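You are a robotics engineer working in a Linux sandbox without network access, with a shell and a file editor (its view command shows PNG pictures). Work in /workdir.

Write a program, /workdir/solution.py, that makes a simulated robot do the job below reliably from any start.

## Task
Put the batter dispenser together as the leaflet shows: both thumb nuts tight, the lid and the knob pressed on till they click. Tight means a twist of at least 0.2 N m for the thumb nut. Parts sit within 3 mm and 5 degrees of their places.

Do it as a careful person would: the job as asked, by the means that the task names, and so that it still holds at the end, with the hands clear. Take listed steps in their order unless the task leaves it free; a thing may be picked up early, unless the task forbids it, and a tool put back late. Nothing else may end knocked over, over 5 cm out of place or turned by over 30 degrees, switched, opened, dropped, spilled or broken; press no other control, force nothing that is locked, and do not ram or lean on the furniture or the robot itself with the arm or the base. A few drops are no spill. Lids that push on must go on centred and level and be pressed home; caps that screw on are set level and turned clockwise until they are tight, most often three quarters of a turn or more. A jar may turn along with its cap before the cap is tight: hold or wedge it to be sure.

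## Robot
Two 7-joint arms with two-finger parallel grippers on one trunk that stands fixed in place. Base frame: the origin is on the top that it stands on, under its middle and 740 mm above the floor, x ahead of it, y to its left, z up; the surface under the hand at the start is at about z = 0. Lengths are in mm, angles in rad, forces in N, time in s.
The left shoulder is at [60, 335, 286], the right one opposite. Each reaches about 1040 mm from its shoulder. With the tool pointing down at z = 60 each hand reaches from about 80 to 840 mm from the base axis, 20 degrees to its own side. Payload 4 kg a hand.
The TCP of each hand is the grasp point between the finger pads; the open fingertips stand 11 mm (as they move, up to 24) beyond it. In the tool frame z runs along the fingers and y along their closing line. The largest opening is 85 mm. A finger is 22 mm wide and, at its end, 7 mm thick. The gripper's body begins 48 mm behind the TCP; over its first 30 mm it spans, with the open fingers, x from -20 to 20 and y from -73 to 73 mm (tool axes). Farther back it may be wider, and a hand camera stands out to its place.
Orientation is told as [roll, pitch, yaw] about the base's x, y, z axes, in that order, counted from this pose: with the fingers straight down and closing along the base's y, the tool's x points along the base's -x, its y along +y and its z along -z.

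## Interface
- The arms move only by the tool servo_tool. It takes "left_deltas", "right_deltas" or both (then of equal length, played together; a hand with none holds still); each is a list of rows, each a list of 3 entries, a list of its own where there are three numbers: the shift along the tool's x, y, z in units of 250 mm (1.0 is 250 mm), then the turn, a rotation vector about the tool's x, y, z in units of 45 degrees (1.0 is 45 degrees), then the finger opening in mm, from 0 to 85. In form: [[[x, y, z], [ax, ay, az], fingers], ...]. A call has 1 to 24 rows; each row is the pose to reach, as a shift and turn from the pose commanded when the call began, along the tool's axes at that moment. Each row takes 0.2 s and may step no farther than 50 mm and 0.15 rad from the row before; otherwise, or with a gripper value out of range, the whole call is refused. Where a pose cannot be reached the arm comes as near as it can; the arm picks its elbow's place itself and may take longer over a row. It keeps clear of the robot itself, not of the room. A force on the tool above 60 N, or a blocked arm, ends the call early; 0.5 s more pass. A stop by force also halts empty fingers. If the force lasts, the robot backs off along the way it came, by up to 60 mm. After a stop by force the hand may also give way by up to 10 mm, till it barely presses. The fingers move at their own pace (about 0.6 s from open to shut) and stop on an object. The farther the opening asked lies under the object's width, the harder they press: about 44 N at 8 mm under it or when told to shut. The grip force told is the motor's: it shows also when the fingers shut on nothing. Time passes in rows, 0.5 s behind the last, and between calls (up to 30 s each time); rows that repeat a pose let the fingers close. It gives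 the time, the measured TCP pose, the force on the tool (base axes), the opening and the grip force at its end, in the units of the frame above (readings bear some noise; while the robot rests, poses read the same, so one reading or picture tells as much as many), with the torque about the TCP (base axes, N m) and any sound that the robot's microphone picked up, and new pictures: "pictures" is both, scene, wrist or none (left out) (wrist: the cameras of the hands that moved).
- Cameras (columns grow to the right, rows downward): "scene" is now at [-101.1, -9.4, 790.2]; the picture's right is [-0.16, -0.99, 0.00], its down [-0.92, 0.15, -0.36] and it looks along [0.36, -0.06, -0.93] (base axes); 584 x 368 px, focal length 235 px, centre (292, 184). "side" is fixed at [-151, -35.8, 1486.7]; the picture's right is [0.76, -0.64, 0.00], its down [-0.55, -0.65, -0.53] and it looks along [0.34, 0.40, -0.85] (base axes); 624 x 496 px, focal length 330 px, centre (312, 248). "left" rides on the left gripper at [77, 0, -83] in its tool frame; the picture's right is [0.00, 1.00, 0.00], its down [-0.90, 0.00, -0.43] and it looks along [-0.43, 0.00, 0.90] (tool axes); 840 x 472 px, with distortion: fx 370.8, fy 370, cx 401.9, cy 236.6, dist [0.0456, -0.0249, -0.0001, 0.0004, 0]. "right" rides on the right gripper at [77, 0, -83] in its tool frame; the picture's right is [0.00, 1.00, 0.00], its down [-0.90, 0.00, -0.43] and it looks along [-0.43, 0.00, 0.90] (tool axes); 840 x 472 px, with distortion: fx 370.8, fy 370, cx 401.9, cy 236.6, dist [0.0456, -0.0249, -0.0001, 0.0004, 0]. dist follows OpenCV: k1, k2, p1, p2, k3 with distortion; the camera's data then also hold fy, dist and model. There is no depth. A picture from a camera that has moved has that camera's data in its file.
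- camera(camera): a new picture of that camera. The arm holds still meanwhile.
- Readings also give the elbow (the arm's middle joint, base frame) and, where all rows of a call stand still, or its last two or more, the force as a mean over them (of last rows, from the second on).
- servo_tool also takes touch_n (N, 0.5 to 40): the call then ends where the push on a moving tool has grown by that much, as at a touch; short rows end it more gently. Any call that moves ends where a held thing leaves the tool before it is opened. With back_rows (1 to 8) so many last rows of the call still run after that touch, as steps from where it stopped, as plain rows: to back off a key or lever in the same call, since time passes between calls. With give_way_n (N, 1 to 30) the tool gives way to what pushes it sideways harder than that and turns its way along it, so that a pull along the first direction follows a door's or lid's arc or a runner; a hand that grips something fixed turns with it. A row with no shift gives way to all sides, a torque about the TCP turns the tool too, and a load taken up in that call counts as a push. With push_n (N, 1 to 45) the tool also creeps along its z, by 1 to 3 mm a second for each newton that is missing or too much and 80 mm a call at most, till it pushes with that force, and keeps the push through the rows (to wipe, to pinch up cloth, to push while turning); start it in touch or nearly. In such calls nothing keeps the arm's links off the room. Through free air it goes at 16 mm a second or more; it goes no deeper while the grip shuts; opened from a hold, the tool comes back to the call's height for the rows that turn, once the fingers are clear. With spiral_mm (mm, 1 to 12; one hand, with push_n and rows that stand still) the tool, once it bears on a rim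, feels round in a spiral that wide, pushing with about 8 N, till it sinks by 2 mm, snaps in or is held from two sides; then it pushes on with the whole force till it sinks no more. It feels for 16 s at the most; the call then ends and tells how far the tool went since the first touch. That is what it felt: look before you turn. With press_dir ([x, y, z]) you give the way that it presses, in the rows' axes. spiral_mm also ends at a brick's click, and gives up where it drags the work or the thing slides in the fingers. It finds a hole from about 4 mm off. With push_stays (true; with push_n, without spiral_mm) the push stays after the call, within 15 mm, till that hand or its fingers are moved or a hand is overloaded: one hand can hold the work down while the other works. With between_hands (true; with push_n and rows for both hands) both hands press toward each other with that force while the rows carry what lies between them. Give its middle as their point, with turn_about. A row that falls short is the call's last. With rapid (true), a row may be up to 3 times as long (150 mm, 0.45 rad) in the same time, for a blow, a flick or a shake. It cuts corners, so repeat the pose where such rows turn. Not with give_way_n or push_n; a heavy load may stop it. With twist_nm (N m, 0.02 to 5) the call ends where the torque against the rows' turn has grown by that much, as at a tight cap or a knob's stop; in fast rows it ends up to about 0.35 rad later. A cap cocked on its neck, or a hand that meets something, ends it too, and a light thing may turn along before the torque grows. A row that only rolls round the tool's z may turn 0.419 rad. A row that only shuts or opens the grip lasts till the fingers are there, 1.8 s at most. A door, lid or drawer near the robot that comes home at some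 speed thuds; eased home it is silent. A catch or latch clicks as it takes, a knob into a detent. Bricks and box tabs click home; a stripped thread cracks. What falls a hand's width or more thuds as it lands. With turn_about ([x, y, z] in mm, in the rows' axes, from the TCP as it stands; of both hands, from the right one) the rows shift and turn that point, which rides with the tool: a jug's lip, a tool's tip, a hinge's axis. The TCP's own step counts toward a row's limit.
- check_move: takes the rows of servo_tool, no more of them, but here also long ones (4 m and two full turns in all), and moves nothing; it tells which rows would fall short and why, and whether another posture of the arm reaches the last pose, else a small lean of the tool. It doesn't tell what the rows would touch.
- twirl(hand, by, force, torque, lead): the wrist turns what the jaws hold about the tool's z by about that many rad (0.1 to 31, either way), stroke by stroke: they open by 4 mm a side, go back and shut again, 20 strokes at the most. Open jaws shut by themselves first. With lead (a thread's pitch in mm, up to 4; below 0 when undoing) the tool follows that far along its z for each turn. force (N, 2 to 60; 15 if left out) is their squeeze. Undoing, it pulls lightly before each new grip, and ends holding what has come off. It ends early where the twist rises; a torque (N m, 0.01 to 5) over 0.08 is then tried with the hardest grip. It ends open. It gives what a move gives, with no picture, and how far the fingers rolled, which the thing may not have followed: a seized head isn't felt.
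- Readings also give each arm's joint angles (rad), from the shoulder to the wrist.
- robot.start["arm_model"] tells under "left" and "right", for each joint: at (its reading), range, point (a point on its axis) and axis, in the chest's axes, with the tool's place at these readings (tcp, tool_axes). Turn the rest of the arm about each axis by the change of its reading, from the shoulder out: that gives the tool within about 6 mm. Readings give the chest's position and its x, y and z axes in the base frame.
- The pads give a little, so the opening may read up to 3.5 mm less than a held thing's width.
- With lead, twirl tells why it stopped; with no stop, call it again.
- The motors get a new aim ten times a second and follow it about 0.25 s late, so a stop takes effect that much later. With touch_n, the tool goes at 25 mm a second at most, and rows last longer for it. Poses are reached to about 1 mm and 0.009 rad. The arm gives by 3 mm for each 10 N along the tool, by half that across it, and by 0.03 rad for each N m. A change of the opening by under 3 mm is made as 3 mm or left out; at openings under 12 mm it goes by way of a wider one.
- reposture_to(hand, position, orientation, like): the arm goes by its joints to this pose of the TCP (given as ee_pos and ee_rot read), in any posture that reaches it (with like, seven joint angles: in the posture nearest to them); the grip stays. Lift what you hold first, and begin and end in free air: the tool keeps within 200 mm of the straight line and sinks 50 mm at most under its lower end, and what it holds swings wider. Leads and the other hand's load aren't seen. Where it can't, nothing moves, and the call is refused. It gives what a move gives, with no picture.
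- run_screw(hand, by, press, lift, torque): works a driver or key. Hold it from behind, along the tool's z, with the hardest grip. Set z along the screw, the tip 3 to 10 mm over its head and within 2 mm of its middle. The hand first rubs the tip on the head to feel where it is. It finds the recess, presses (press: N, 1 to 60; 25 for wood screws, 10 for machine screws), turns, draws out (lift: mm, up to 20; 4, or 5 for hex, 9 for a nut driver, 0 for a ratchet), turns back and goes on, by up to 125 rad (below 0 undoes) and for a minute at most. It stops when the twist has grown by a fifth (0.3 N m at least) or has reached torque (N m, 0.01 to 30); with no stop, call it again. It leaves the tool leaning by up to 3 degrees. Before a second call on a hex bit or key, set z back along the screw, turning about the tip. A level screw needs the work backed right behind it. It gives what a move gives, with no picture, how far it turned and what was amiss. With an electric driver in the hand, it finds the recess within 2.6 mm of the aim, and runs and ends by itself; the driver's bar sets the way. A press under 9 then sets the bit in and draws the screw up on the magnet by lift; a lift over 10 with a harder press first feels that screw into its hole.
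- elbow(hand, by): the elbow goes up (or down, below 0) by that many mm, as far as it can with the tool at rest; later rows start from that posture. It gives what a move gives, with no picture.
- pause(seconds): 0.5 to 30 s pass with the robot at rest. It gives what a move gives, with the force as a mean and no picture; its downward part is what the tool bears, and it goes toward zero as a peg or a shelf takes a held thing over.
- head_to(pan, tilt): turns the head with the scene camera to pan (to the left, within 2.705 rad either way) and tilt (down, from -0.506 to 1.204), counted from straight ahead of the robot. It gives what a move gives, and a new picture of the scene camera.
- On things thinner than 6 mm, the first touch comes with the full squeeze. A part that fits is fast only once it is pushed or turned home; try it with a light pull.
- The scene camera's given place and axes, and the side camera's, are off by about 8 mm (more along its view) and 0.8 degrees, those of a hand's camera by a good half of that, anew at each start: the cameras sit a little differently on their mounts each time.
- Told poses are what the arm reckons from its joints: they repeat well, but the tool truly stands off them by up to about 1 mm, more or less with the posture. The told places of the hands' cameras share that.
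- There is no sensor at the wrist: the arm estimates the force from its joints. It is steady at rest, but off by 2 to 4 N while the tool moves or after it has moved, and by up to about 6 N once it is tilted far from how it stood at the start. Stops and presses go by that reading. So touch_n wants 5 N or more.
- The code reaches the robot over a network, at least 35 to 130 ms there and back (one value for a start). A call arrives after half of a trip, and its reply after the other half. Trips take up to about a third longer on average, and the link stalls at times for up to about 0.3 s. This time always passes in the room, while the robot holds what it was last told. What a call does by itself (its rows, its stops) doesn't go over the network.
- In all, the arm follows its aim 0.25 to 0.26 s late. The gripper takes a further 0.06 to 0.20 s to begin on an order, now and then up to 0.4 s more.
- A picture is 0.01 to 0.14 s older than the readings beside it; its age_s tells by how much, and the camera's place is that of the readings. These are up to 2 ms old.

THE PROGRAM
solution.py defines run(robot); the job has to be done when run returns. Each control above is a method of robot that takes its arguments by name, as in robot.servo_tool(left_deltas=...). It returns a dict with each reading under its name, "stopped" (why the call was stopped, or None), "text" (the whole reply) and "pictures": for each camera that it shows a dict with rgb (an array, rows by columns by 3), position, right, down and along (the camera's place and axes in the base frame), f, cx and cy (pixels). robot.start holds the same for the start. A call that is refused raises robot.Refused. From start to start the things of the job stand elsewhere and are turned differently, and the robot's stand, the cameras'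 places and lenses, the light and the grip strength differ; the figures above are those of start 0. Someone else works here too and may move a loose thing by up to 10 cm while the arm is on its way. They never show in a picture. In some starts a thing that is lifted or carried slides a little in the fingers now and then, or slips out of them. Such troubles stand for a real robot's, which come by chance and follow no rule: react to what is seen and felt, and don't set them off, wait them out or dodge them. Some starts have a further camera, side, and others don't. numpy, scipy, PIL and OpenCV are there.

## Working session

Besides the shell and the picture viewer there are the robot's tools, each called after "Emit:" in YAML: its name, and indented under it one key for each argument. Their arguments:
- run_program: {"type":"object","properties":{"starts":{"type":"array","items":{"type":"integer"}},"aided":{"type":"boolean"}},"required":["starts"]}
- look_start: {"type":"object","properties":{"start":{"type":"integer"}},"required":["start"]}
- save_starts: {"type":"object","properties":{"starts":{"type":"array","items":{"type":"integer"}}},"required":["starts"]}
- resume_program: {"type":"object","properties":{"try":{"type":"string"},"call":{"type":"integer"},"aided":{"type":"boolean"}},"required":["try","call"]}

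Start 0 reads:
t: 0.0
left_ee_pos: [494.0, 509.7, 294.8]
left_ee_rot: [0.0, 0.0, 0.0]
left_contact_force: [0.0, 0.0, 0.0]
left_moment: [0.0, 0.0, 0.0]
left_finger_gap: 85.1
left_grip_force: 0.0
left_joint angles: [0.019, 0.435, 0.646, 1.414, -0.262, 1.379, -2.512]
left_elbow: [241.0, 333.2, 665.9]
right_ee_pos: [376.4, -11.5, 289.4]
right_ee_rot: [0.002, -0.002, 0.0]
right_contact_force: [0.0, 0.0, 0.0]
right_moment: [0.0, 0.0, 0.0]
right_finger_gap: 85.1
right_grip_force: 0.0
right_joint angles: [0.74, 0.353, -0.065, 1.482, 0.023, 1.306, 2.334]
right_elbow: [170.9, -236.1, 680.9]
chest position: [-0.0, 0.0, 285.7]
chest axes: [[1.0, 0.0004, 0.0], [-0.0004, 1.0, 0.0], [0.0, 0.0, 1.0]]
head pan, tilt: [-0.159, 1.201]
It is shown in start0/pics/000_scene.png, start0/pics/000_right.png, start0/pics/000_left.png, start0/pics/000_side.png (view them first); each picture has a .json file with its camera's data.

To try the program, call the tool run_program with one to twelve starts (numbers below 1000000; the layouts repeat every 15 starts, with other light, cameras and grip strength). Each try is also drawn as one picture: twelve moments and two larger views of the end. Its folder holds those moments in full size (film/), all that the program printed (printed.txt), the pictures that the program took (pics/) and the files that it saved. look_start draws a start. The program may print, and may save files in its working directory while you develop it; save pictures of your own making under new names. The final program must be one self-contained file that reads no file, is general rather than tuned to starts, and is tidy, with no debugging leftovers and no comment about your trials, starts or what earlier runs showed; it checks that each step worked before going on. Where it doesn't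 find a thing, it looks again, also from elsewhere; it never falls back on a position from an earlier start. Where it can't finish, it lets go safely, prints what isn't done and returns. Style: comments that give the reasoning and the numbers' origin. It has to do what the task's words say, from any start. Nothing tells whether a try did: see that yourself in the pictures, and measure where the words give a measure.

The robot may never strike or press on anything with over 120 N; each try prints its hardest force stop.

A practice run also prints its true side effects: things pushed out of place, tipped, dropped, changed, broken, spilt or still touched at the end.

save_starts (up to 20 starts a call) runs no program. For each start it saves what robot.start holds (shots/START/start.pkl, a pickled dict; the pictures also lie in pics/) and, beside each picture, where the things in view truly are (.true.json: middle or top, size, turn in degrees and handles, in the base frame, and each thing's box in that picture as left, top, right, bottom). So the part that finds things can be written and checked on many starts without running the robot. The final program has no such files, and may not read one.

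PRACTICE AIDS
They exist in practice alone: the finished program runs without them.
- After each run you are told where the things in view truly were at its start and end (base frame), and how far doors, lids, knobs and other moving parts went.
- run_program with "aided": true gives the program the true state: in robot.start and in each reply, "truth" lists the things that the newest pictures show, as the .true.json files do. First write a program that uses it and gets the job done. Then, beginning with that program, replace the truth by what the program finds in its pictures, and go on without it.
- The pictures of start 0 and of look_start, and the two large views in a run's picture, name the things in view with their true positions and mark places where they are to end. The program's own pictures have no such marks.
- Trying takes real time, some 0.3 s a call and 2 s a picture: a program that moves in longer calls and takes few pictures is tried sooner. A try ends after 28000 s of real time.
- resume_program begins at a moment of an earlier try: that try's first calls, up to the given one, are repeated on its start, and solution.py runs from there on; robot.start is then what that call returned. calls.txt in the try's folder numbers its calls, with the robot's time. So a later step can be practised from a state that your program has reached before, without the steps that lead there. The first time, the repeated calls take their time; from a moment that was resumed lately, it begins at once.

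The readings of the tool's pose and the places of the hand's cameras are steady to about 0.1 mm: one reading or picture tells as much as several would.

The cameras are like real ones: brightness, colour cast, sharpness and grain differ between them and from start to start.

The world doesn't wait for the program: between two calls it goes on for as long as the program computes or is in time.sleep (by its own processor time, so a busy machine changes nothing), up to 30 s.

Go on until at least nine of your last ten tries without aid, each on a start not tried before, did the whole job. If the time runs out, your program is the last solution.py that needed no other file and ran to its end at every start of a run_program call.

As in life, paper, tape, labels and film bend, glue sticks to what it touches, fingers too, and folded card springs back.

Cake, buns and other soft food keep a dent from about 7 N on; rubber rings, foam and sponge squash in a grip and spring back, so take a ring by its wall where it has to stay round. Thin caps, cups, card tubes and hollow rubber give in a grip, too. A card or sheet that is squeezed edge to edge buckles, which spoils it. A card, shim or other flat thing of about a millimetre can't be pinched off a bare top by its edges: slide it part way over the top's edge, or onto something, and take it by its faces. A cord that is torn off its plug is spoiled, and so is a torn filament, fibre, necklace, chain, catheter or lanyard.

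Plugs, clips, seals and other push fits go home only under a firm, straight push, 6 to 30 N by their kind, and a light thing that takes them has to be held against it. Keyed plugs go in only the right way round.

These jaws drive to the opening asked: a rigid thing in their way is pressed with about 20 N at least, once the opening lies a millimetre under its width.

```bash
cd /workdir; ls -laR . | head -50; cat start0/pics/*.json; nproc; free -g; python3 -V; pip list 2>/dev/null
```

```text
.:
total 16
drwxr-xr-x  4 agent agent 4096 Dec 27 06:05 .
drwxr-xr-x 22 root  root  4096 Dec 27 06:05 ..
drwxr-xr-x  2 agent agent 4096 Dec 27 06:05 pics
drwxr-xr-x  3 agent agent 4096 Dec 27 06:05 start0

./pics:
total 8
drwxr-xr-x 2 agent agent 4096 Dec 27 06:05 .
drwxr-xr-x 4 agent agent 4096 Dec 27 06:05 ..

./start0:
total 12
drwxr-xr-x 3 agent agent 4096 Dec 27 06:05 .
drwxr-xr-x 4 agent agent 4096 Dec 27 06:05 ..
drwxr-xr-x 2 agent agent 4096 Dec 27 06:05 pics

./start0/pics:
total 1728
drwxr-xr-x 2 agent agent   4096 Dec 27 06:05 .
drwxr-xr-x 3 agent agent   4096 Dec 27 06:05 ..
-rw-r--r-- 1 agent agent    272 Jan  1  1970 000_left.json
-rw-r--r-- 1 agent agent 563126 Jan  1  1970 000_left.png
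-rw-r--r-- 1 agent agent    270 Jan  1  1970 000_right.json
-rw-r--r-- 1 agent agent 426160 Jan  1  1970 000_right.png
-rw-r--r-- 1 agent agent    194 Jan  1  1970 000_scene.json
-rw-r--r-- 1 agent agent 311674 Jan  1  1970 000_scene.png
-rw-r--r-- 1 agent agent    196 Jan  1  1970 000_side.json
-rw-r--r-- 1 agent agent 431645 Jan  1  1970 000_side.png
{"position": [416.4, 511.3, 377.9], "right": [-0.0017, 1.0, -0.0003], "down": [0.9026, 0.0016, 0.4304], "along": [0.4304, 0.0004, -0.9026], "f": 370.8, "cx": 401.9, "cy": 236.6, "fy": 370.0, "dist": [0.0456, -0.0249, -0.0001, 0.0004, 0], "model": "radial", "age_s": 0.016}{"position": [298.8, -11.4, 371.5], "right": [-0.0016, 1.0, 0.0012], "down": [0.9023, 0.001, 0.4312], "along": [0.4312, 0.0017, -0.9023], "f": 370.8, "cx": 401.9, "cy": 236.6, "fy": 370.0, "dist": [0.0456, -0.0249, -0.0001, 0.0004, 0], "model": "radial", "age_s": 0.035}{"position": [-101.1, -9.4, 790.2], "right": [-0.1572, -0.9876, 0.0], "down": [-0.9204, 0.1465, -0.3624], "along": [0.3579, -0.057, -0.932], "f": 235.0, "cx": 292.0, "cy": 184.0, "age_s": 0.037}{"position": [-151.0, -35.8, 1486.7], "right": [0.7648, -0.6443, 0.0], "down": [-0.5467, -0.6489, -0.5292], "along": [0.341, 0.4047, -0.8485], "f": 329.5, "cx": 312.0, "cy": 248.0, "age_s": 0.056}2
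               total        used        free      shared  buff/cache   available
Mem:               3           0           3           0           0           3
Swap:              0           0           0
Python 3.13.15
```

View /workdir/start0/pics/000_scene.png

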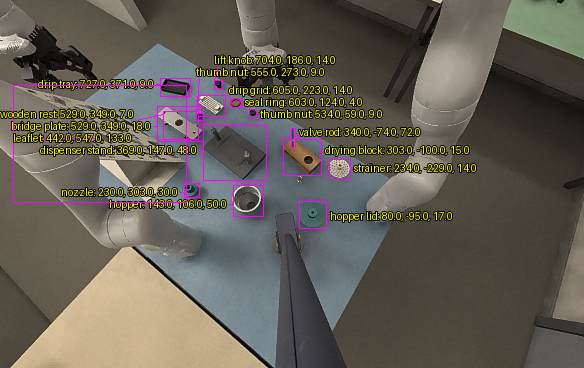

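View /workdir/start0/pics/000_right.png

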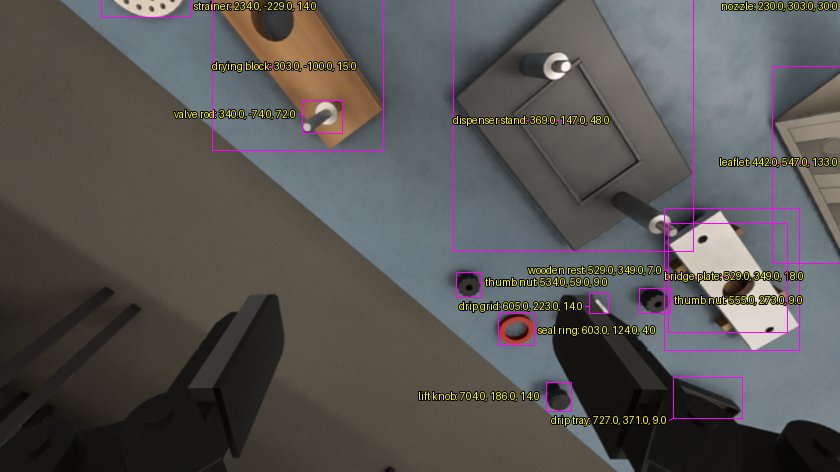

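View /workdir/start0/pics/000_left.png

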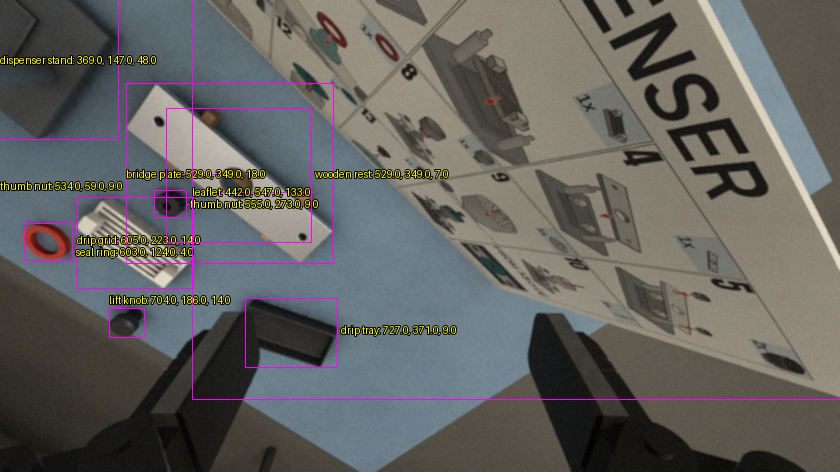

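View /workdir/start0/pics/000_side.png

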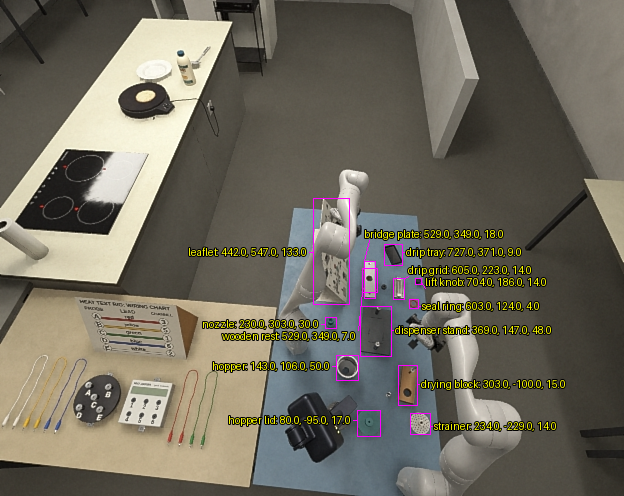

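Emit:
save_starts:
  starts: [0,1,2,3,4,5,6,7,8,9,10,11,12,13,14]

```text
shots/0: start.pkl, pics/000_scene.true.json, pics/000_right.true.json, pics/000_left.true.json, pics/000_side.true.json
shots/1: start.pkl, pics/000_scene.true.json, pics/000_right.true.json, pics/000_left.true.json, pics/000_side.true.json
shots/2: start.pkl, pics/000_scene.true.json, pics/000_right.true.json, pics/000_left.true.json, pics/000_side.true.json
shots/3: start.pkl, pics/000_scene.true.json, pics/000_right.true.json, pics/000_left.true.json, pics/000_side.true.json
shots/4: start.pkl, pics/000_scene.true.json, pics/000_right.true.json, pics/000_left.true.json, pics/000_side.true.json
shots/5: start.pkl, pics/000_scene.true.json, pics/000_right.true.json, pics/000_left.true.json, pics/000_side.true.json
shots/6: start.pkl, pics/000_scene.true.json, pics/000_right.true.json, pics/000_left.true.json, pics/000_side.true.json
shots/7: start.pkl, pics/000_scene.true.json, pics/000_right.true.json, pics/000_left.true.json, pics/000_side.true.json
shots/8: start.pkl, pics/000_scene.true.json, pics/000_right.true.json, pics/000_left.true.json, pics/000_side.true.json
shots/9: start.pkl, pics/000_scene.true.json, pics/000_right.true.json, pics/000_left.true.json, pics/000_side.true.json
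shots/10: start.pkl, pics/000_scene.true.json, pics/000_right.true.json, pics/000_left.true.json, pics/000_side.true.json
shots/11: start.pkl, pics/000_scene.true.json, pics/000_right.true.json, pics/000_left.true.json, pics/000_side.true.json
shots/12: start.pkl, pics/000_scene.true.json, pics/000_right.true.json, pics/000_left.true.json, pics/000_side.true.json
shots/13: start.pkl, pics/000_scene.true.json, pics/000_right.true.json, pics/000_left.true.json, pics/000_side.true.json
shots/14: start.pkl, pics/000_scene.true.json, pics/000_right.true.json, pics/000_left.true.json, pics/000_side.true.json
```

```bash
cd /workdir; ls -R shots | head -40; cat shots/0/pics/*scene.true.json; python3 -c "
import numpy, scipy, cv2, PIL; print(numpy.__version__, scipy.__version__, cv2.__version__, PIL.__version__)"
```

```text
shots:
0
1
10
11
12
13
14
2
3
4
5
6
7
8
9

shots/0:
pics
start.pkl

shots/0/pics:
000_left.json
000_left.png
000_left.true.json
000_right.json
000_right.png
000_right.true.json
000_scene.json
000_scene.png
000_scene.true.json
000_side.json
000_side.png
000_side.true.json

shots/1:
pics
start.pkl

shots/1/pics:
{"time_s": 0.0, "things": [{"name": "dispenser stand", "centre": [369.0, 147.0, 48.0], "size": [210.0, 130.0, 95.0], "yaw": 42.0, "tilt": 0, "foot_top_z": [0.0, 95.0], "box": [203, 125, 266, 180]}, {"name": "drip tray", "centre": [727.0, 371.0, 9.0], "size": [110.0, 58.0, 18.0], "yaw": -114.0, "tilt": 0, "foot_top_z": [0.0, 18.0], "box": [160, 78, 190, 96]}, {"name": "drip grid", "centre": [605.0, 223.0, 14.0], "size": [100.0, 48.0, 28.0], "yaw": 43.0, "tilt": 0, "foot_top_z": [0.0, 28.0], "box": [198, 95, 225, 116]}, {"name": "bridge plate", "centre": [529.0, 349.0, 18.0], "size": [200.0, 54.0, 8.0], "yaw": 45.0, "tilt": 0, "foot_top_z": [14.0, 22.0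], "box": [157, 106, 203, 141]}, {"name": "nozzle", "centre": [230.0, 303.0, 30.0], "size": [48.0, 48.0, 60.0], "yaw": 110.0, "tilt": 0, "foot_top_z": [0.0, 60.0], "box": [184, 183, 199, 197]}, {"name": "seal ring", "centre": [603.0, 124.0, 4.0], "size": [42.0, 42.0, 8.0], "yaw": -65.0, "tilt": 0, "foot_top_z": [0.0, 8.0], "box": [230, 98, 241, 107]}, {"name": "hopper", "centre": [143.0, 106.0, 50.0], "size": [88.0, 88.0, 100.0], "yaw": -136.0, "tilt": 0, "foot_top_z": [0.0, 100.0], "box": [233, 185, 263, 216]}, {"name": "strainer", "centre": [234.0, -229.0, 14.0], "size": [77.0, 77.0, 28.0], "yaw": 128.0, "tilt": 0, "foot_top_z": [0.0, 28.0], "box": [329, 159, 350, 178]}, {"name": "valve rod", "centre": [340.0, -74.0, 72.0], "size": [16.0, 16.0, 144.0], "yaw": 35.0, "tilt": 0, "foot_top_z": [0.0, 144.0], "box": [291, 128, 295, 147]}, {"name": "thumb nut", "centre": [555.0, 273.0, 9.0], "size": [26.0, 26.0, 18.0], "yaw": 77.0, "tilt": 0, "foot_top_z": [0.0, 18.0], "box": [196, 113, 203, 120]}, {"name": "thumb nut", "centre": [534.0, 59.0, 9.0], "size": [26.0, 26.0, 18.0], "yaw": 36.0, "tilt": 0, "foot_top_z": [0.0, 18.0], "box": [249, 109, 256, 116]}, {"name": "hopper lid", "centre": [80.0, -95.0, 17.0], "size": [91.0, 91.0, 33.0], "yaw": 161.0, "tilt": 0, "foot_top_z": [0.0, 33.0], "box": [299, 201, 326, 228]}, {"name": "lift knob", "centre": [704.0, 186.0, 14.0], "size": [28.0, 28.0, 28.0], "yaw": 11.0, "tilt": 0, "foot_top_z": [0.0, 28.0], "box": [214, 80, 222, 89]}, {"name": "leaflet", "centre": [442.0, 547.0, 133.0], "size": [420.0, 193.0, 265.0], "yaw": 44.0, "tilt": 0, "foot_top_z": [0.0, 265.0], "box": [13, 85, 186, 202]}, {"name": "drying block", "centre": [303.0, -100.0, 15.0], "size": [140.0, 60.0, 30.0], "yaw": 35.0, "tilt": 0, "foot_top_z": [0.0, 30.0], "box":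 [283, 139, 321, 175]}, {"name": "wooden rest", "centre": [529.0, 349.0, 7.0], "size": [120.0, 72.0, 14.0], "yaw": 45.0, "tilt": 0, "foot_top_z": [0.0, 14.0], "box": [163, 111, 198, 139]}]}2.3.5 1.16.1 4.12.0 12.3.0
```

```bash
cd /workdir; cat > /tmp/a.py <<'E'
import json,glob,pickle,numpy as np
np.set_printoptions(suppress=True,precision=3,linewidth=200)
for s in range(15):
    d=pickle.load(open(f'shots/{s}/start.pkl','rb'))
    T={}
    for f in glob.glob(f'shots/{s}/pics/*.true.json'):
        for t in json.load(open(f))['things']:
            T[(t['name'],tuple(t['centre']))]=t
    print('---',s,list(d['pictures']),d['left_ee_pos'],d['left_ee_rot'],d['right_ee_pos'],d['right_ee_rot'],d['chest position'] if 'chest position' in d else '', d.get('head pan, tilt'))
    for k,t in sorted(T.items()):
        print('   ',t['name'],t['centre'],t['size'],t['yaw'],t['tilt'], {a:b for a,b in t.items() if a not in('name','centre','size','yaw','tilt','box','foot_top_z')} or '')
    if s==0:
        for k,v in d.items():
            if k!='pictures': print(k,v)
        for k,v in d['pictures'].items(): print(k,{a:(b if a!='rgb' else b.shape) for a,b in v.items()})
E
python3 /tmp/a.py
```

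```text
--- 0 ['scene', 'right', 'left', 'side'] [494.0, 509.7, 294.8] [0.0, 0.0, 0.0] [376.4, -11.5, 289.4] [0.002, -0.002, 0.0] [-0.0, 0.0, 285.7] [-0.159, 1.201]
    bridge plate [529.0, 349.0, 18.0] [200.0, 54.0, 8.0] 45.0 0 
    dispenser stand [369.0, 147.0, 48.0] [210.0, 130.0, 95.0] 42.0 0 
    drip grid [605.0, 223.0, 14.0] [100.0, 48.0, 28.0] 43.0 0 
    drip tray [727.0, 371.0, 9.0] [110.0, 58.0, 18.0] -114.0 0 
    drying block [303.0, -100.0, 15.0] [140.0, 60.0, 30.0] 35.0 0 
    hopper [143.0, 106.0, 50.0] [88.0, 88.0, 100.0] -136.0 0 
    hopper lid [80.0, -95.0, 17.0] [91.0, 91.0, 33.0] 161.0 0 
    leaflet [442.0, 547.0, 133.0] [420.0, 193.0, 265.0] 44.0 0 
    lift knob [704.0, 186.0, 14.0] [28.0, 28.0, 28.0] 11.0 0 
    nozzle [230.0, 303.0, 30.0] [48.0, 48.0, 60.0] 110.0 0 
    seal ring [603.0, 124.0, 4.0] [42.0, 42.0, 8.0] -65.0 0 
    strainer [234.0, -229.0, 14.0] [77.0, 77.0, 28.0] 128.0 0 
    thumb nut [534.0, 59.0, 9.0] [26.0, 26.0, 18.0] 36.0 0 
    thumb nut [555.0, 273.0, 9.0] [26.0, 26.0, 18.0] 77.0 0 
    valve rod [340.0, -74.0, 72.0] [16.0, 16.0, 144.0] 35.0 0 
    wooden rest [529.0, 349.0, 7.0] [120.0, 72.0, 14.0] 45.0 0 
stopped None
text t: 0.0
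left_ee_pos: [494.0, 509.7, 294.8]
left_ee_rot: [0.0, 0.0, 0.0]
left_contact_force: [0.0, 0.0, 0.0]
left_moment: [0.0, 0.0, 0.0]
left_finger_gap: 85.1
left_grip_force: 0.0
left_joint angles: [0.019, 0.435, 0.646, 1.414, -0.262, 1.379, -2.512]
left_elbow: [241.0, 333.2, 665.9]
right_ee_pos: [376.4, -11.5, 289.4]
right_ee_rot: [0.002, -0.002, 0.0]
right_contact_force: [0.0, 0.0, 0.0]
right_moment: [0.0, 0.0, 0.0]
right_finger_gap: 85.1
right_grip_force: 0.0
right_joint angles: [0.74, 0.353, -0.065, 1.482, 0.023, 1.306, 2.334]
right_elbow: [170.9, -236.1, 680.9]
chest position: [-0.0, 0.0, 285.7]
chest axes: [[1.0, 0.0004, 0.0], [-0.0004, 1.0, 0.0], [0.0, 0.0, 1.0]]
head pan, tilt: [-0.159, 1.201]
t 0.0
left_ee_pos [494.0, 509.7, 294.8]
left_ee_rot [0.0, 0.0, 0.0]
left_contact_force [0.0, 0.0, 0.0]
left_moment [0.0, 0.0, 0.0]
left_finger_gap 85.1
left_grip_force 0.0
left_joint angles [0.019, 0.435, 0.646, 1.414, -0.262, 1.379, -2.512]
left_elbow [241.0, 333.2, 665.9]
right_ee_pos [376.4, -11.5, 289.4]
right_ee_rot [0.002, -0.002, 0.0]
right_contact_force [0.0, 0.0, 0.0]
right_moment [0.0, 0.0, 0.0]
right_finger_gap 85.1
right_grip_force 0.0
right_joint angles [0.74, 0.353, -0.065, 1.482, 0.023, 1.306, 2.334]
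right_elbow [170.9, -236.1, 680.9]
chest position [-0.0, 0.0, 285.7]
chest axes [[1.0, 0.0004, 0.0], [-0.0004, 1.0, 0.0], [0.0, 0.0, 1.0]]
head pan, tilt [-0.159, 1.201]
arm_model {'left': {'at': [0.0199, 0.43511, 0.64595, 1.41302, -0.2618, 1.37898, -2.51101], 'range': [[-3.05433, 3.05433], [-2.19911, 2.19911], [-3.05433, 3.05433], [0.03491, 2.53073], [-3.05433, 3.05433], [-2.04204, 2.04204], [-3.05433, 3.05433]], 'point': [[60.0, 330.0, -128.3], [60.1, 335.4, 0.0], [148.9, 340.0, 190.8], [240.9, 333.1, 380.0], [409.6, 448.5, 338.8], [493.7, 509.7, 318.7], [494.0, 509.6, 151.2]], 'axis': [[0.0, 0.0, -1.0], [0.0199, 0.9998, 0.0], [0.4214, -0.0084, 0.9068], [-0.5299, 0.8093, 0.2537], [0.7931, 0.5788, -0.1898], [-0.5896, 0.8077, -0.0004], [0.0009, 0.0001, -1.0]], 'slides': [False, False, False, False, False, False, False], 'tcp': [494.1, 509.6, 9.2], 'tool_axes': [[-1.0, 0.0001, -0.0009], [0.0001, 1.0, 0.0001], [0.0009, 0.0001, -1.0]]}, 'right': {'at': [0.74089, 0.35325, -0.0644, 1.48213, 0.02304, 1.30463, 2.33438], 'range': [[-3.05433, 3.05433], [-2.19911, 2.19911], [-3.05433, 3.05433], [0.03491, 2.53073], [-3.05433, 3.05433], [-2.04204, 2.04204], [-3.05433, 3.05433]], 'point': [[60.0, -330.0, -128.3], [63.6, -334.0, 0.0], [121.6, -289.5, 197.4], [170.8, -236.0, 394.9], [305.3, -86.2, 340.7], [375.9, -12.2, 313.1], [376.1, -11.8, 145.6]], 'axis': [[0.0, 0.0, 1.0], [-0.6749, 0.7379, 0.0], [-0.2553, -0.2335, -0.9382], [-0.7181, 0.6956, 0.0223], [-0.6675, -0.6974, 0.2608], [-0.7224, 0.6915, 0.0001], [-0.0015, -0.0017, 1.0]], 'slides': [False, False, False, False, False, False, False], 'tcp': [376.3, -11.5, 3.6], 'tool_axes': [[-1.0, 0.0, -0.0015], [0.0, 1.0, 0.0017], [0.0015, 0.0017, -1.0]]}}
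scene {'position': array([-101.1,   -9.4,  790.2]), 'right': array([-0.157, -0.988,  0.   ]), 'down': array([-0.92 ,  0.146, -0.362]), 'along': array([ 0.358, -0.057, -0.932]), 'f': 235.0, 'cx': 292.0, 'cy': 184.0, 'age_s': 0.037, 'rgb': (368, 584, 3)}
right {'position': array([298.8, -11.4, 371.5]), 'right': array([-0.002,  1.   ,  0.001]), 'down': array([0.902, 0.001, 0.431]), 'along': array([ 0.431,  0.002, -0.902]), 'f': 370.8, 'cx': 401.9, 'cy': 236.6, 'fy': 370.0, 'dist': array([ 0.046, -0.025, -0.   ,  0.   ,  0.   ]), 'model': 'radial', 'age_s': 0.035, 'rgb': (472, 840, 3)}
left {'position': array([416.4, 511.3, 377.9]), 'right': array([-0.002,  1.   , -0.   ]), 'down': array([0.903, 0.002, 0.43 ]), 'along': array([ 0.43 ,  0.   , -0.903]), 'f': 370.8, 'cx': 401.9, 'cy': 236.6, 'fy': 370.0, 'dist': array([ 0.046, -0.025, -0.   ,  0.   ,  0.   ]), 'model': 'radial', 'age_s': 0.016, 'rgb': (472, 840, 3)}
side {'position': array([-151. ,  -35.8, 1486.7]), 'right': array([ 0.765, -0.644,  0.   ]), 'down': array([-0.547, -0.649, -0.529]), 'along': array([ 0.341,  0.405, -0.849]), 'f': 329.5, 'cx': 312.0, 'cy': 248.0, 'age_s': 0.056, 'rgb': (496, 624, 3)}
--- 1 ['scene', 'right', 'left', 'side'] [352.7, 517.9, 380.3] [-0.002, 0.002, 0.002] [376.3, 3.1, 321.6] [0.0, 0.0, 0.0] [0.0, -0.1, 285.9] [0.105, 1.047]
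    bridge plate [580.0, 444.0, 18.0] [200.0, 54.0, 8.0] 55.0 0 
    dispenser stand [427.0, 160.0, 48.0] [210.0, 130.0, 95.0] -137.0 0 
    drip grid [718.0, 328.0, 14.0] [100.0, 48.0, 28.0] -29.0 0 
    drip tray [557.0, 283.0, 9.0] [110.0, 58.0, 18.0] 43.0 0 
    drying block [371.0, -117.0, 15.0] [140.0, 60.0, 30.0] 49.0 0 
    hopper [178.0, 255.0, 50.0] [88.0, 88.0, 100.0] -179.0 0 
    hopper lid [131.0, 38.0, 17.0] [91.0, 91.0, 33.0] -61.0 0 
    leaflet [381.0, 531.0, 133.0] [420.0, 193.0, 265.0] 54.0 0 
    lift knob [654.0, 393.0, 14.0] [28.0, 28.0, 28.0] 79.0 0 
    nozzle [165.0, -260.0, 30.0] [48.0, 48.0, 60.0] -119.0 0 
    seal ring [780.0, 457.0, 4.0] [42.0, 42.0, 8.0] -173.0 0 
    spring [288.0, 43.0, 16.0] [15.0, 15.0, 32.0] 50.0 0 
    strainer [200.0, -137.0, 14.0] [77.0, 77.0, 28.0] -163.0 0 
    thumb nut [513.0, 97.0, 9.0] [26.0, 26.0, 18.0] -9.0 0 
    thumb nut [819.0, 324.0, 9.0] [26.0, 26.0, 18.0] 118.0 0 
    valve rod [401.0, -83.0, 72.0] [16.0, 16.0, 144.0] 49.0 0 
--- 2 ['scene', 'right', 'left', 'side'] [438.7, 321.8, 332.8] [0.0, -0.003, 0.0] [356.1, -119.2, 378.7] [0.002, 0.0, 0.002] [-0.1, 0.0, 285.7] [-0.009, 1.054]
    bridge plate [556.0, 372.0, 18.0] [200.0, 54.0, 8.0] 40.0 0 
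    dispenser stand [410.0, 121.0, 48.0] [210.0, 130.0, 95.0] 36.0 0 
    drip grid [595.0, 69.0, 14.0] [100.0, 48.0, 28.0] 61.0 0 
    drip tray [614.0, 239.0, 9.0] [110.0, 58.0, 18.0] -178.0 0 
    hopper [245.0, -17.0, 50.0] [88.0, 88.0, 100.0] -132.0 0 
    hopper lid [108.0, -58.0, 17.0] [91.0, 91.0, 33.0] -56.0 0 
    leaflet [384.0, 500.0, 133.0] [420.0, 193.0, 265.0] 36.0 0 
    lift knob [828.0, 329.0, 14.0] [28.0, 28.0, 28.0] -178.0 0 
    nozzle [249.0, -277.0, 30.0] [48.0, 48.0, 60.0] -38.0 0 
    seal ring [689.0, 342.0, 4.0] [42.0, 42.0, 8.0] -145.0 0 
    spring [394.0, -183.0, 16.0] [15.0, 15.0, 32.0] 50.0 0 
    strainer [174.0, -320.0, 14.0] [77.0, 77.0, 28.0] -133.0 0 
    thumb nut [407.0, -51.0, 9.0] [26.0, 26.0, 18.0] 177.0 0 
    thumb nut [732.0, 289.0, 9.0] [26.0, 26.0, 18.0] 109.0 0 
    valve rod [313.0, -93.0, 72.0] [16.0, 16.0, 144.0] 70.0 0 
    wooden rest [556.0, 372.0, 7.0] [120.0, 72.0, 14.0] 40.0 0 
--- 3 ['scene', 'right', 'left', 'side'] [387.8, 381.0, 360.5] [0.0, -0.002, 0.002] [373.3, -47.8, 340.9] [0.002, -0.002, 0.0] [0.0, 0.1, 285.8] [0.251, 1.155]
    bridge plate [518.0, 401.0, 18.0] [200.0, 54.0, 8.0] 36.0 0 
    dispenser stand [403.0, 104.0, 48.0] [210.0, 130.0, 95.0] -78.0 0 
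    drip grid [677.0, 170.0, 14.0] [100.0, 48.0, 28.0] -148.0 0 
    drip tray [663.0, 347.0, 9.0] [110.0, 58.0, 18.0] 74.0 0 
    drying block [317.0, -121.0, 15.0] [140.0, 60.0, 30.0] 47.0 0 
    hopper [224.0, -27.0, 50.0] [88.0, 88.0, 100.0] 151.0 0 
    hopper lid [89.0, 95.0, 17.0] [91.0, 91.0, 33.0] 61.0 0 
    leaflet [365.0, 506.0, 133.0] [420.0, 193.0, 265.0] 38.0 0 
    lift knob [594.0, 267.0, 14.0] [28.0, 28.0, 28.0] 12.0 0 
    nozzle [-37.0, -161.0, 30.0] [48.0, 48.0, 60.0] -78.0 0 
    seal ring [771.0, 473.0, 4.0] [42.0, 42.0, 8.0] 155.0 0 
    spring [147.0, -76.0, 16.0] [15.0, 15.0, 32.0] 54.0 0 
    strainer [147.0, -234.0, 14.0] [77.0, 77.0, 28.0] -49.0 0 
    thumb nut [546.0, 164.0, 9.0] [26.0, 26.0, 18.0] -159.0 0 
    thumb nut [781.0, 278.0, 9.0] [26.0, 26.0, 18.0] 101.0 0 
    valve rod [348.0, -88.0, 72.0] [16.0, 16.0, 144.0] 47.0 0 
--- 4 ['scene', 'right', 'left', 'side'] [416.0, 350.2, 355.0] [0.0, -0.002, 0.0] [376.0, -24.7, 368.2] [0.0, 0.0, 0.0] [0.0, 0.0, 285.8] [-0.133, 1.114]
    bridge plate [521.0, 434.0, 18.0] [200.0, 54.0, 8.0] 38.0 0 
    dispenser stand [368.0, 167.0, 48.0] [210.0, 130.0, 95.0] 39.0 0 
    drip grid [703.0, 496.0, 14.0] [100.0, 48.0, 28.0] -153.0 0 
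    drip tray [533.0, 288.0, 9.0] [110.0, 58.0, 18.0] 74.0 0 
    drying block [404.0, -66.0, 15.0] [140.0, 60.0, 30.0] 31.0 0 
    hopper [143.0, 127.0, 50.0] [88.0, 88.0, 100.0] 138.0 0 
    hopper lid [202.0, -18.0, 17.0] [91.0, 91.0, 33.0] -49.0 0 
    leaflet [294.0, 520.0, 133.0] [420.0, 193.0, 265.0] 50.0 0 
    lift knob [543.0, 86.0, 14.0] [28.0, 28.0, 28.0] -153.0 0 
    nozzle [90.0, -200.0, 30.0] [48.0, 48.0, 60.0] -106.0 0 
    seal ring [772.0, 312.0, 4.0] [42.0, 42.0, 8.0] -11.0 0 
    strainer [221.0, -165.0, 14.0] [77.0, 77.0, 28.0] 35.0 0 
    thumb nut [469.0, 81.0, 9.0] [26.0, 26.0, 18.0] 126.0 0 
    thumb nut [642.0, 250.0, 9.0] [26.0, 26.0, 18.0] -13.0 0 
    valve rod [443.0, -42.0, 72.0] [16.0, 16.0, 144.0] 31.0 0 
    wooden rest [521.0, 434.0, 7.0] [120.0, 72.0, 14.0] 38.0 0 
--- 5 ['scene', 'right', 'left', 'side'] [429.4, 456.9, 343.6] [0.0, 0.0, 0.0] [374.9, 29.9, 331.7] [0.002, 0.0, 0.002] [-0.0, 0.2, 285.8] [0.168, 1.049]
    bridge plate [533.0, 420.0, 18.0] [200.0, 54.0, 8.0] 54.0 0 
    dispenser stand [384.0, 157.0, 48.0] [210.0, 130.0, 95.0] 43.0 0 
    drip grid [639.0, 195.0, 14.0] [100.0, 48.0, 28.0] -130.0 0 
    drip tray [561.0, 239.0, 9.0] [110.0, 58.0, 18.0] 55.0 0 
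    drying block [333.0, -96.0, 15.0] [140.0, 60.0, 30.0] 57.0 0 
    hopper [165.0, 179.0, 50.0] [88.0, 88.0, 100.0] 109.0 0 
    hopper lid [215.0, 10.0, 17.0] [91.0, 91.0, 33.0] -176.0 0 
    leaflet [371.0, 532.0, 133.0] [420.0, 193.0, 265.0] 45.0 0 
    lift knob [656.0, 321.0, 14.0] [28.0, 28.0, 28.0] 166.0 0 
    nozzle [456.0, -1.0, 30.0] [48.0, 48.0, 60.0] -150.0 0 
    seal ring [560.0, 86.0, 4.0] [42.0, 42.0, 8.0] -160.0 0 
    strainer [196.0, -205.0, 14.0] [77.0, 77.0, 28.0] -110.0 0 
    thumb nut [718.0, 372.0, 9.0] [26.0, 26.0, 18.0] 73.0 0 
    thumb nut [759.0, 299.0, 9.0] [26.0, 26.0, 18.0] -113.0 0 
    valve rod [358.0, -58.0, 72.0] [16.0, 16.0, 144.0] 57.0 0 
    wooden rest [533.0, 420.0, 7.0] [120.0, 72.0, 14.0] 54.0 0 
--- 6 ['scene', 'right', 'left', 'side'] [410.0, 434.1, 275.2] [0.0, 0.0, 0.002] [376.0, -3.7, 325.4] [0.002, -0.002, 0.002] [-0.0, -0.2, 285.9] [0.188, 1.133]
    bridge plate [370.0, 432.0, 18.0] [200.0, 54.0, 8.0] 47.0 0 
    dispenser stand [330.0, 166.0, 48.0] [210.0, 130.0, 95.0] 44.0 0 
    drip grid [718.0, 360.0, 14.0] [100.0, 48.0, 28.0] 40.0 0 
    drip tray [494.0, 307.0, 9.0] [110.0, 58.0, 18.0] 67.0 0 
    hopper [118.0, 156.0, 50.0] [88.0, 88.0, 100.0] 64.0 0 
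    hopper lid [169.0, -46.0, 17.0] [91.0, 91.0, 33.0] -44.0 0 
    leaflet [251.0, 528.0, 133.0] [420.0, 193.0, 265.0] 45.0 0 
    lift knob [614.0, 353.0, 14.0] [28.0, 28.0, 28.0] -45.0 0 
    nozzle [-36.0, -106.0, 30.0] [48.0, 48.0, 60.0] -10.0 0 
    seal ring [544.0, 151.0, 4.0] [42.0, 42.0, 8.0] 104.0 0 
    spring [357.0, 7.0, 16.0] [15.0, 15.0, 32.0] 1.0 0 
    strainer [49.0, -198.0, 14.0] [77.0, 77.0, 28.0] 74.0 0 
    thumb nut [440.0, 108.0, 9.0] [26.0, 26.0, 18.0] -3.0 0 
    thumb nut [511.0, 466.0, 9.0] [26.0, 26.0, 18.0] 142.0 0 
    valve rod [286.0, -92.0, 72.0] [16.0, 16.0, 144.0] 38.0 0 
    wooden rest [370.0, 432.0, 7.0] [120.0, 72.0, 14.0] 47.0 0 
--- 7 ['scene', 'right', 'left', 'side'] [453.6, 519.6, 353.7] [0.0, 0.0, 0.002] [374.8, -30.0, 334.7] [0.0, 0.0, 0.002] [-0.0, 0.0, 285.8] [0.075, 1.04]
    bridge plate [545.0, 460.0, 18.0] [200.0, 54.0, 8.0] 44.0 0 
    dispenser stand [459.0, 143.0, 48.0] [210.0, 130.0, 95.0] 119.0 0 
    drip grid [723.0, 418.0, 14.0] [100.0, 48.0, 28.0] -140.0 0 
    drip tray [559.0, 257.0, 9.0] [110.0, 58.0, 18.0] -48.0 0 
    drying block [375.0, -59.0, 15.0] [140.0, 60.0, 30.0] 30.0 0 
    hopper [236.0, 52.0, 50.0] [88.0, 88.0, 100.0] 79.0 0 
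    hopper lid [143.0, 161.0, 17.0] [91.0, 91.0, 33.0] 164.0 0 
    leaflet [349.0, 525.0, 133.0] [420.0, 193.0, 265.0] 39.0 0 
    lift knob [850.0, 358.0, 14.0] [28.0, 28.0, 28.0] -5.0 0 
    nozzle [243.0, -132.0, 30.0] [48.0, 48.0, 60.0] 143.0 0 
    seal ring [659.0, 165.0, 4.0] [42.0, 42.0, 8.0] 45.0 0 
    spring [169.0, -93.0, 16.0] [15.0, 15.0, 32.0] 88.0 0 
    strainer [158.0, -250.0, 14.0] [77.0, 77.0, 28.0] 171.0 0 
    thumb nut [329.0, 252.0, 9.0] [26.0, 26.0, 18.0] 38.0 0 
    thumb nut [716.0, 239.0, 9.0] [26.0, 26.0, 18.0] -81.0 0 
    valve rod [414.0, -36.0, 72.0] [16.0, 16.0, 144.0] 30.0 0 
--- 8 ['scene', 'right', 'left', 'side'] [402.5, 507.3, 343.9] [0.002, 0.0, 0.003] [369.5, 70.6, 339.1] [0.002, 0.0, 0.002] [0.0, -0.1, 285.8] [0.278, 1.089]
    bridge plate [519.0, 496.0, 18.0] [200.0, 54.0, 8.0] 70.0 0 
    dispenser stand [386.0, 203.0, 48.0] [210.0, 130.0, 95.0] 55.0 0 
    drip grid [717.0, 467.0, 14.0] [100.0, 48.0, 28.0] -131.0 0 
    drip tray [588.0, 269.0, 9.0] [110.0, 58.0, 18.0] -29.0 0 
    drying block [302.0, -65.0, 15.0] [140.0, 60.0, 30.0] 43.0 0 
    hopper [206.0, 298.0, 50.0] [88.0, 88.0, 100.0] -45.0 0 
    hopper lid [158.0, 33.0, 17.0] [91.0, 91.0, 33.0] 143.0 0 
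    leaflet [335.0, 591.0, 133.0] [420.0, 193.0, 265.0] 50.0 0 
    lift knob [736.0, 329.0, 14.0] [28.0, 28.0, 28.0] 180.0 0 
    nozzle [93.0, 215.0, 30.0] [48.0, 48.0, 60.0] -87.0 0 
    seal ring [524.0, 157.0, 4.0] [42.0, 42.0, 8.0] -12.0 0 
    spring [228.0, 92.0, 16.0] [15.0, 15.0, 32.0] 148.0 0 
    strainer [85.0, -98.0, 14.0] [77.0, 77.0, 28.0] 89.0 0 
    thumb nut [304.0, 53.0, 9.0] [26.0, 26.0, 18.0] 55.0 0 
    thumb nut [562.0, 374.0, 9.0] [26.0, 26.0, 18.0] -62.0 0 
    valve rod [334.0, -35.0, 72.0] [16.0, 16.0, 144.0] 43.0 0 
--- 9 ['scene', 'right', 'left', 'side'] [399.1, 369.4, 305.5] [0.002, -0.002, 0.002] [375.8, 1.2, 298.9] [0.0, 0.0, 0.002] [0.1, -0.1, 285.9] [0.183, 1.091]
    bridge plate [525.0, 403.0, 18.0] [200.0, 54.0, 8.0] 31.0 0 
    dispenser stand [382.0, 182.0, 48.0] [210.0, 130.0, 95.0] 45.0 0 
    drip grid [832.0, 361.0, 14.0] [100.0, 48.0, 28.0] 24.0 0 
    drip tray [593.0, 206.0, 9.0] [110.0, 58.0, 18.0] 37.0 0 
    drying block [348.0, -60.0, 15.0] [140.0, 60.0, 30.0] 32.0 0 
    hopper [191.0, 98.0, 50.0] [88.0, 88.0, 100.0] -71.0 0 
    hopper lid [139.0, -46.0, 17.0] [91.0, 91.0, 33.0] -43.0 0 
    leaflet [389.0, 570.0, 133.0] [420.0, 193.0, 265.0] 52.0 0 
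    lift knob [751.0, 503.0, 14.0] [28.0, 28.0, 28.0] -65.0 0 
    nozzle [260.0, 5.0, 30.0] [48.0, 48.0, 60.0] 143.0 0 
    seal ring [707.0, 242.0, 4.0] [42.0, 42.0, 8.0] 13.0 0 
    spring [498.0, 32.0, 16.0] [15.0, 15.0, 32.0] 25.0 0 
    strainer [55.0, -176.0, 14.0] [77.0, 77.0, 28.0] -162.0 0 
    thumb nut [485.0, -27.0, 9.0] [26.0, 26.0, 18.0] -61.0 0 
    thumb nut [512.0, 86.0, 9.0] [26.0, 26.0, 18.0] 25.0 0 
    valve rod [386.0, -36.0, 72.0] [16.0, 16.0, 144.0] 32.0 0 
--- 10 ['scene', 'right', 'left', 'side'] [457.3, -49.1, 379.9] [0.0, 0.0, 0.0] [445.9, -489.8, 365.1] [0.0, 0.0, 0.0] [-0.0, -0.2, 285.6] [-0.374, 0.951]
    bridge plate [332.0, 56.0, 18.0] [200.0, 54.0, 8.0] 81.0 0 
    dispenser stand [375.0, -231.0, 48.0] [210.0, 130.0, 95.0] 88.0 0 
    drip grid [476.0, -31.0, 14.0] [100.0, 48.0, 28.0] -80.0 0 
    drip tray [536.0, -187.0, 9.0] [110.0, 58.0, 18.0] 138.0 0 
    drying block [581.0, -433.0, 15.0] [140.0, 60.0, 30.0] 95.0 0 
    hopper [315.0, -461.0, 50.0] [88.0, 88.0, 100.0] 108.0 0 
    hopper lid [246.0, -594.0, 17.0] [91.0, 91.0, 33.0] 15.0 0 
    lift knob [389.0, -81.0, 14.0] [28.0, 28.0, 28.0] 85.0 0 
    nozzle [491.0, -374.0, 30.0] [48.0, 48.0, 60.0] 72.0 0 
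    seal ring [547.0, 150.0, 4.0] [42.0, 42.0, 8.0] -142.0 0 
    spring [468.0, -680.0, 16.0] [15.0, 15.0, 32.0] -86.0 0 
    strainer [457.0, -540.0, 14.0] [77.0, 77.0, 28.0] 80.0 0 
    thumb nut [446.0, 92.0, 9.0] [26.0, 26.0, 18.0] -157.0 0 
    thumb nut [616.0, -29.0, 9.0] [26.0, 26.0, 18.0] -106.0 0 
    valve rod [577.0, -388.0, 72.0] [16.0, 16.0, 144.0] 95.0 0 
    wooden rest [332.0, 56.0, 7.0] [120.0, 72.0, 14.0] 81.0 0 
--- 11 ['scene', 'right', 'left', 'side'] [429.4, 480.8, 380.4] [0.002, -0.002, 0.0] [374.2, 33.3, 250.1] [0.0, 0.0, 0.003] [0.1, -0.1, 286.0] [0.197, 1.1]
    bridge plate [528.0, 430.0, 18.0] [200.0, 54.0, 8.0] 57.0 0 
    dispenser stand [389.0, 177.0, 48.0] [210.0, 130.0, 95.0] 45.0 0 
    drip grid [701.0, 405.0, 14.0] [100.0, 48.0, 28.0] -11.0 0 
    drip tray [549.0, 304.0, 9.0] [110.0, 58.0, 18.0] 55.0 0 
    drying block [248.0, -27.0, 15.0] [140.0, 60.0, 30.0] 80.0 0 
    hopper [163.0, 76.0, 50.0] [88.0, 88.0, 100.0] -148.0 0 
    hopper lid [219.0, 290.0, 17.0] [91.0, 91.0, 33.0] 159.0 0 
    leaflet [403.0, 552.0, 133.0] [420.0, 193.0, 265.0] 49.0 0 
    lift knob [669.0, 179.0, 14.0] [28.0, 28.0, 28.0] 6.0 0 
    nozzle [486.0, 89.0, 30.0] [48.0, 48.0, 60.0] 86.0 0 
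    seal ring [758.0, 322.0, 4.0] [42.0, 42.0, 8.0] 43.0 0 
    spring [110.0, -215.0, 16.0] [15.0, 15.0, 32.0] 121.0 0 
    strainer [43.0, -125.0, 14.0] [77.0, 77.0, 28.0] -51.0 0 
    thumb nut [427.0, 343.0, 9.0] [26.0, 26.0, 18.0] 48.0 0 
    thumb nut [627.0, 267.0, 9.0] [26.0, 26.0, 18.0] 153.0 0 
    valve rod [256.0, 17.0, 72.0] [16.0, 16.0, 144.0] 80.0 0 
--- 12 ['scene', 'right', 'left', 'side'] [447.7, 405.3, 319.1] [0.0, 0.0, 0.002] [375.7, -20.9, 272.2] [0.0, 0.0, 0.0] [0.0, 0.1, 285.7] [0.124, 1.101]
    bridge plate [607.0, 410.0, 18.0] [200.0, 54.0, 8.0] 36.0 0 
    dispenser stand [433.0, 101.0, 48.0] [210.0, 130.0, 95.0] -34.0 0 
    drip grid [596.0, 182.0, 14.0] [100.0, 48.0, 28.0] -17.0 0 
    drip tray [257.0, 294.0, 9.0] [110.0, 58.0, 18.0] 66.0 0 
    drying block [286.0, -88.0, 15.0] [140.0, 60.0, 30.0] 47.0 0 
    hopper [215.0, 31.0, 50.0] [88.0, 88.0, 100.0] 127.0 0 
    hopper lid [147.0, 161.0, 17.0] [91.0, 91.0, 33.0] 145.0 0 
    leaflet [425.0, 539.0, 133.0] [420.0, 193.0, 265.0] 47.0 0 
    lift knob [630.0, 311.0, 14.0] [28.0, 28.0, 28.0] -159.0 0 
    nozzle [294.0, -197.0, 30.0] [48.0, 48.0, 60.0] 70.0 0 
    seal ring [758.0, 323.0, 4.0] [42.0, 42.0, 8.0] -87.0 0 
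    spring [374.0, -128.0, 16.0] [15.0, 15.0, 32.0] -28.0 0 
    strainer [66.0, -115.0, 14.0] [77.0, 77.0, 28.0] 171.0 0 
    thumb nut [320.0, 47.0, 9.0] [26.0, 26.0, 18.0] 120.0 0 
    thumb nut [476.0, 293.0, 9.0] [26.0, 26.0, 18.0] 124.0 0 
    valve rod [316.0, -55.0, 72.0] [16.0, 16.0, 144.0] 47.0 0 
--- 13 ['scene', 'right', 'left', 'side'] [467.2, 512.1, 359.3] [0.004, 0.0, 0.003] [371.8, 59.4, 299.8] [0.0, 0.0, 0.0] [0.0, -0.0, 285.7] [0.058, 1.052]
    bridge plate [521.0, 396.0, 18.0] [200.0, 54.0, 8.0] 56.0 0 
    dispenser stand [408.0, 198.0, 48.0] [210.0, 130.0, 95.0] 130.0 0 
    drip grid [709.0, 383.0, 14.0] [100.0, 48.0, 28.0] -141.0 0 
    drip tray [567.0, 260.0, 9.0] [110.0, 58.0, 18.0] 46.0 0 
    drying block [323.0, -64.0, 15.0] [140.0, 60.0, 30.0] 18.0 0 
    hopper [168.0, 213.0, 50.0] [88.0, 88.0, 100.0] 48.0 0 
    hopper lid [137.0, 28.0, 17.0] [91.0, 91.0, 33.0] 54.0 0 
    leaflet [317.0, 467.0, 133.0] [420.0, 193.0, 265.0] 38.0 0 
    lift knob [840.0, 372.0, 14.0] [28.0, 28.0, 28.0] -14.0 0 
    nozzle [401.0, 31.0, 30.0] [48.0, 48.0, 60.0] 155.0 0 
    seal ring [675.0, 264.0, 4.0] [42.0, 42.0, 8.0] 148.0 0 
    spring [295.0, 81.0, 16.0] [15.0, 15.0, 32.0] 11.0 0 
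    strainer [193.0, -133.0, 14.0] [77.0, 77.0, 28.0] 120.0 0 
    thumb nut [614.0, 188.0, 9.0] [26.0, 26.0, 18.0] 93.0 0 
    thumb nut [623.0, 66.0, 9.0] [26.0, 26.0, 18.0] 87.0 0 
    valve rod [365.0, -50.0, 72.0] [16.0, 16.0, 144.0] 18.0 0 
--- 14 ['scene', 'right', 'left', 'side'] [456.0, 401.0, 372.7] [0.0, -0.002, 0.0] [376.0, -7.8, 279.2] [0.002, 0.0, 0.0] [0.0, -0.1, 285.7] [0.258, 1.073]
    bridge plate [551.0, 398.0, 18.0] [200.0, 54.0, 8.0] 38.0 0 
    dispenser stand [389.0, 177.0, 48.0] [210.0, 130.0, 95.0] 45.0 0 
    drip grid [676.0, 365.0, 14.0] [100.0, 48.0, 28.0] 47.0 0 
    drip tray [576.0, 188.0, 9.0] [110.0, 58.0, 18.0] 64.0 0 
    drying block [271.0, -51.0, 15.0] [140.0, 60.0, 30.0] 51.0 0 
    hopper [165.0, 101.0, 50.0] [88.0, 88.0, 100.0] -63.0 0 
    hopper lid [446.0, 5.0, 17.0] [91.0, 91.0, 33.0] -27.0 0 
    leaflet [389.0, 502.0, 133.0] [420.0, 193.0, 265.0] 42.0 0 
    lift knob [795.0, 361.0, 14.0] [28.0, 28.0, 28.0] 159.0 0 
    nozzle [69.0, -101.0, 30.0] [48.0, 48.0, 60.0] -20.0 0 
    seal ring [732.0, 235.0, 4.0] [42.0, 42.0, 8.0] -111.0 0 
    spring [86.0, 33.0, 16.0] [15.0, 15.0, 32.0] 129.0 0 
    strainer [152.0, -173.0, 14.0] [77.0, 77.0, 28.0] 157.0 0 
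    thumb nut [297.0, 73.0, 9.0] [26.0, 26.0, 18.0] 32.0 0 
    thumb nut [576.0, 65.0, 9.0] [26.0, 26.0, 18.0] -55.0 0 
    valve rod [299.0, -16.0, 72.0] [16.0, 16.0, 144.0] 51.0 0 
```

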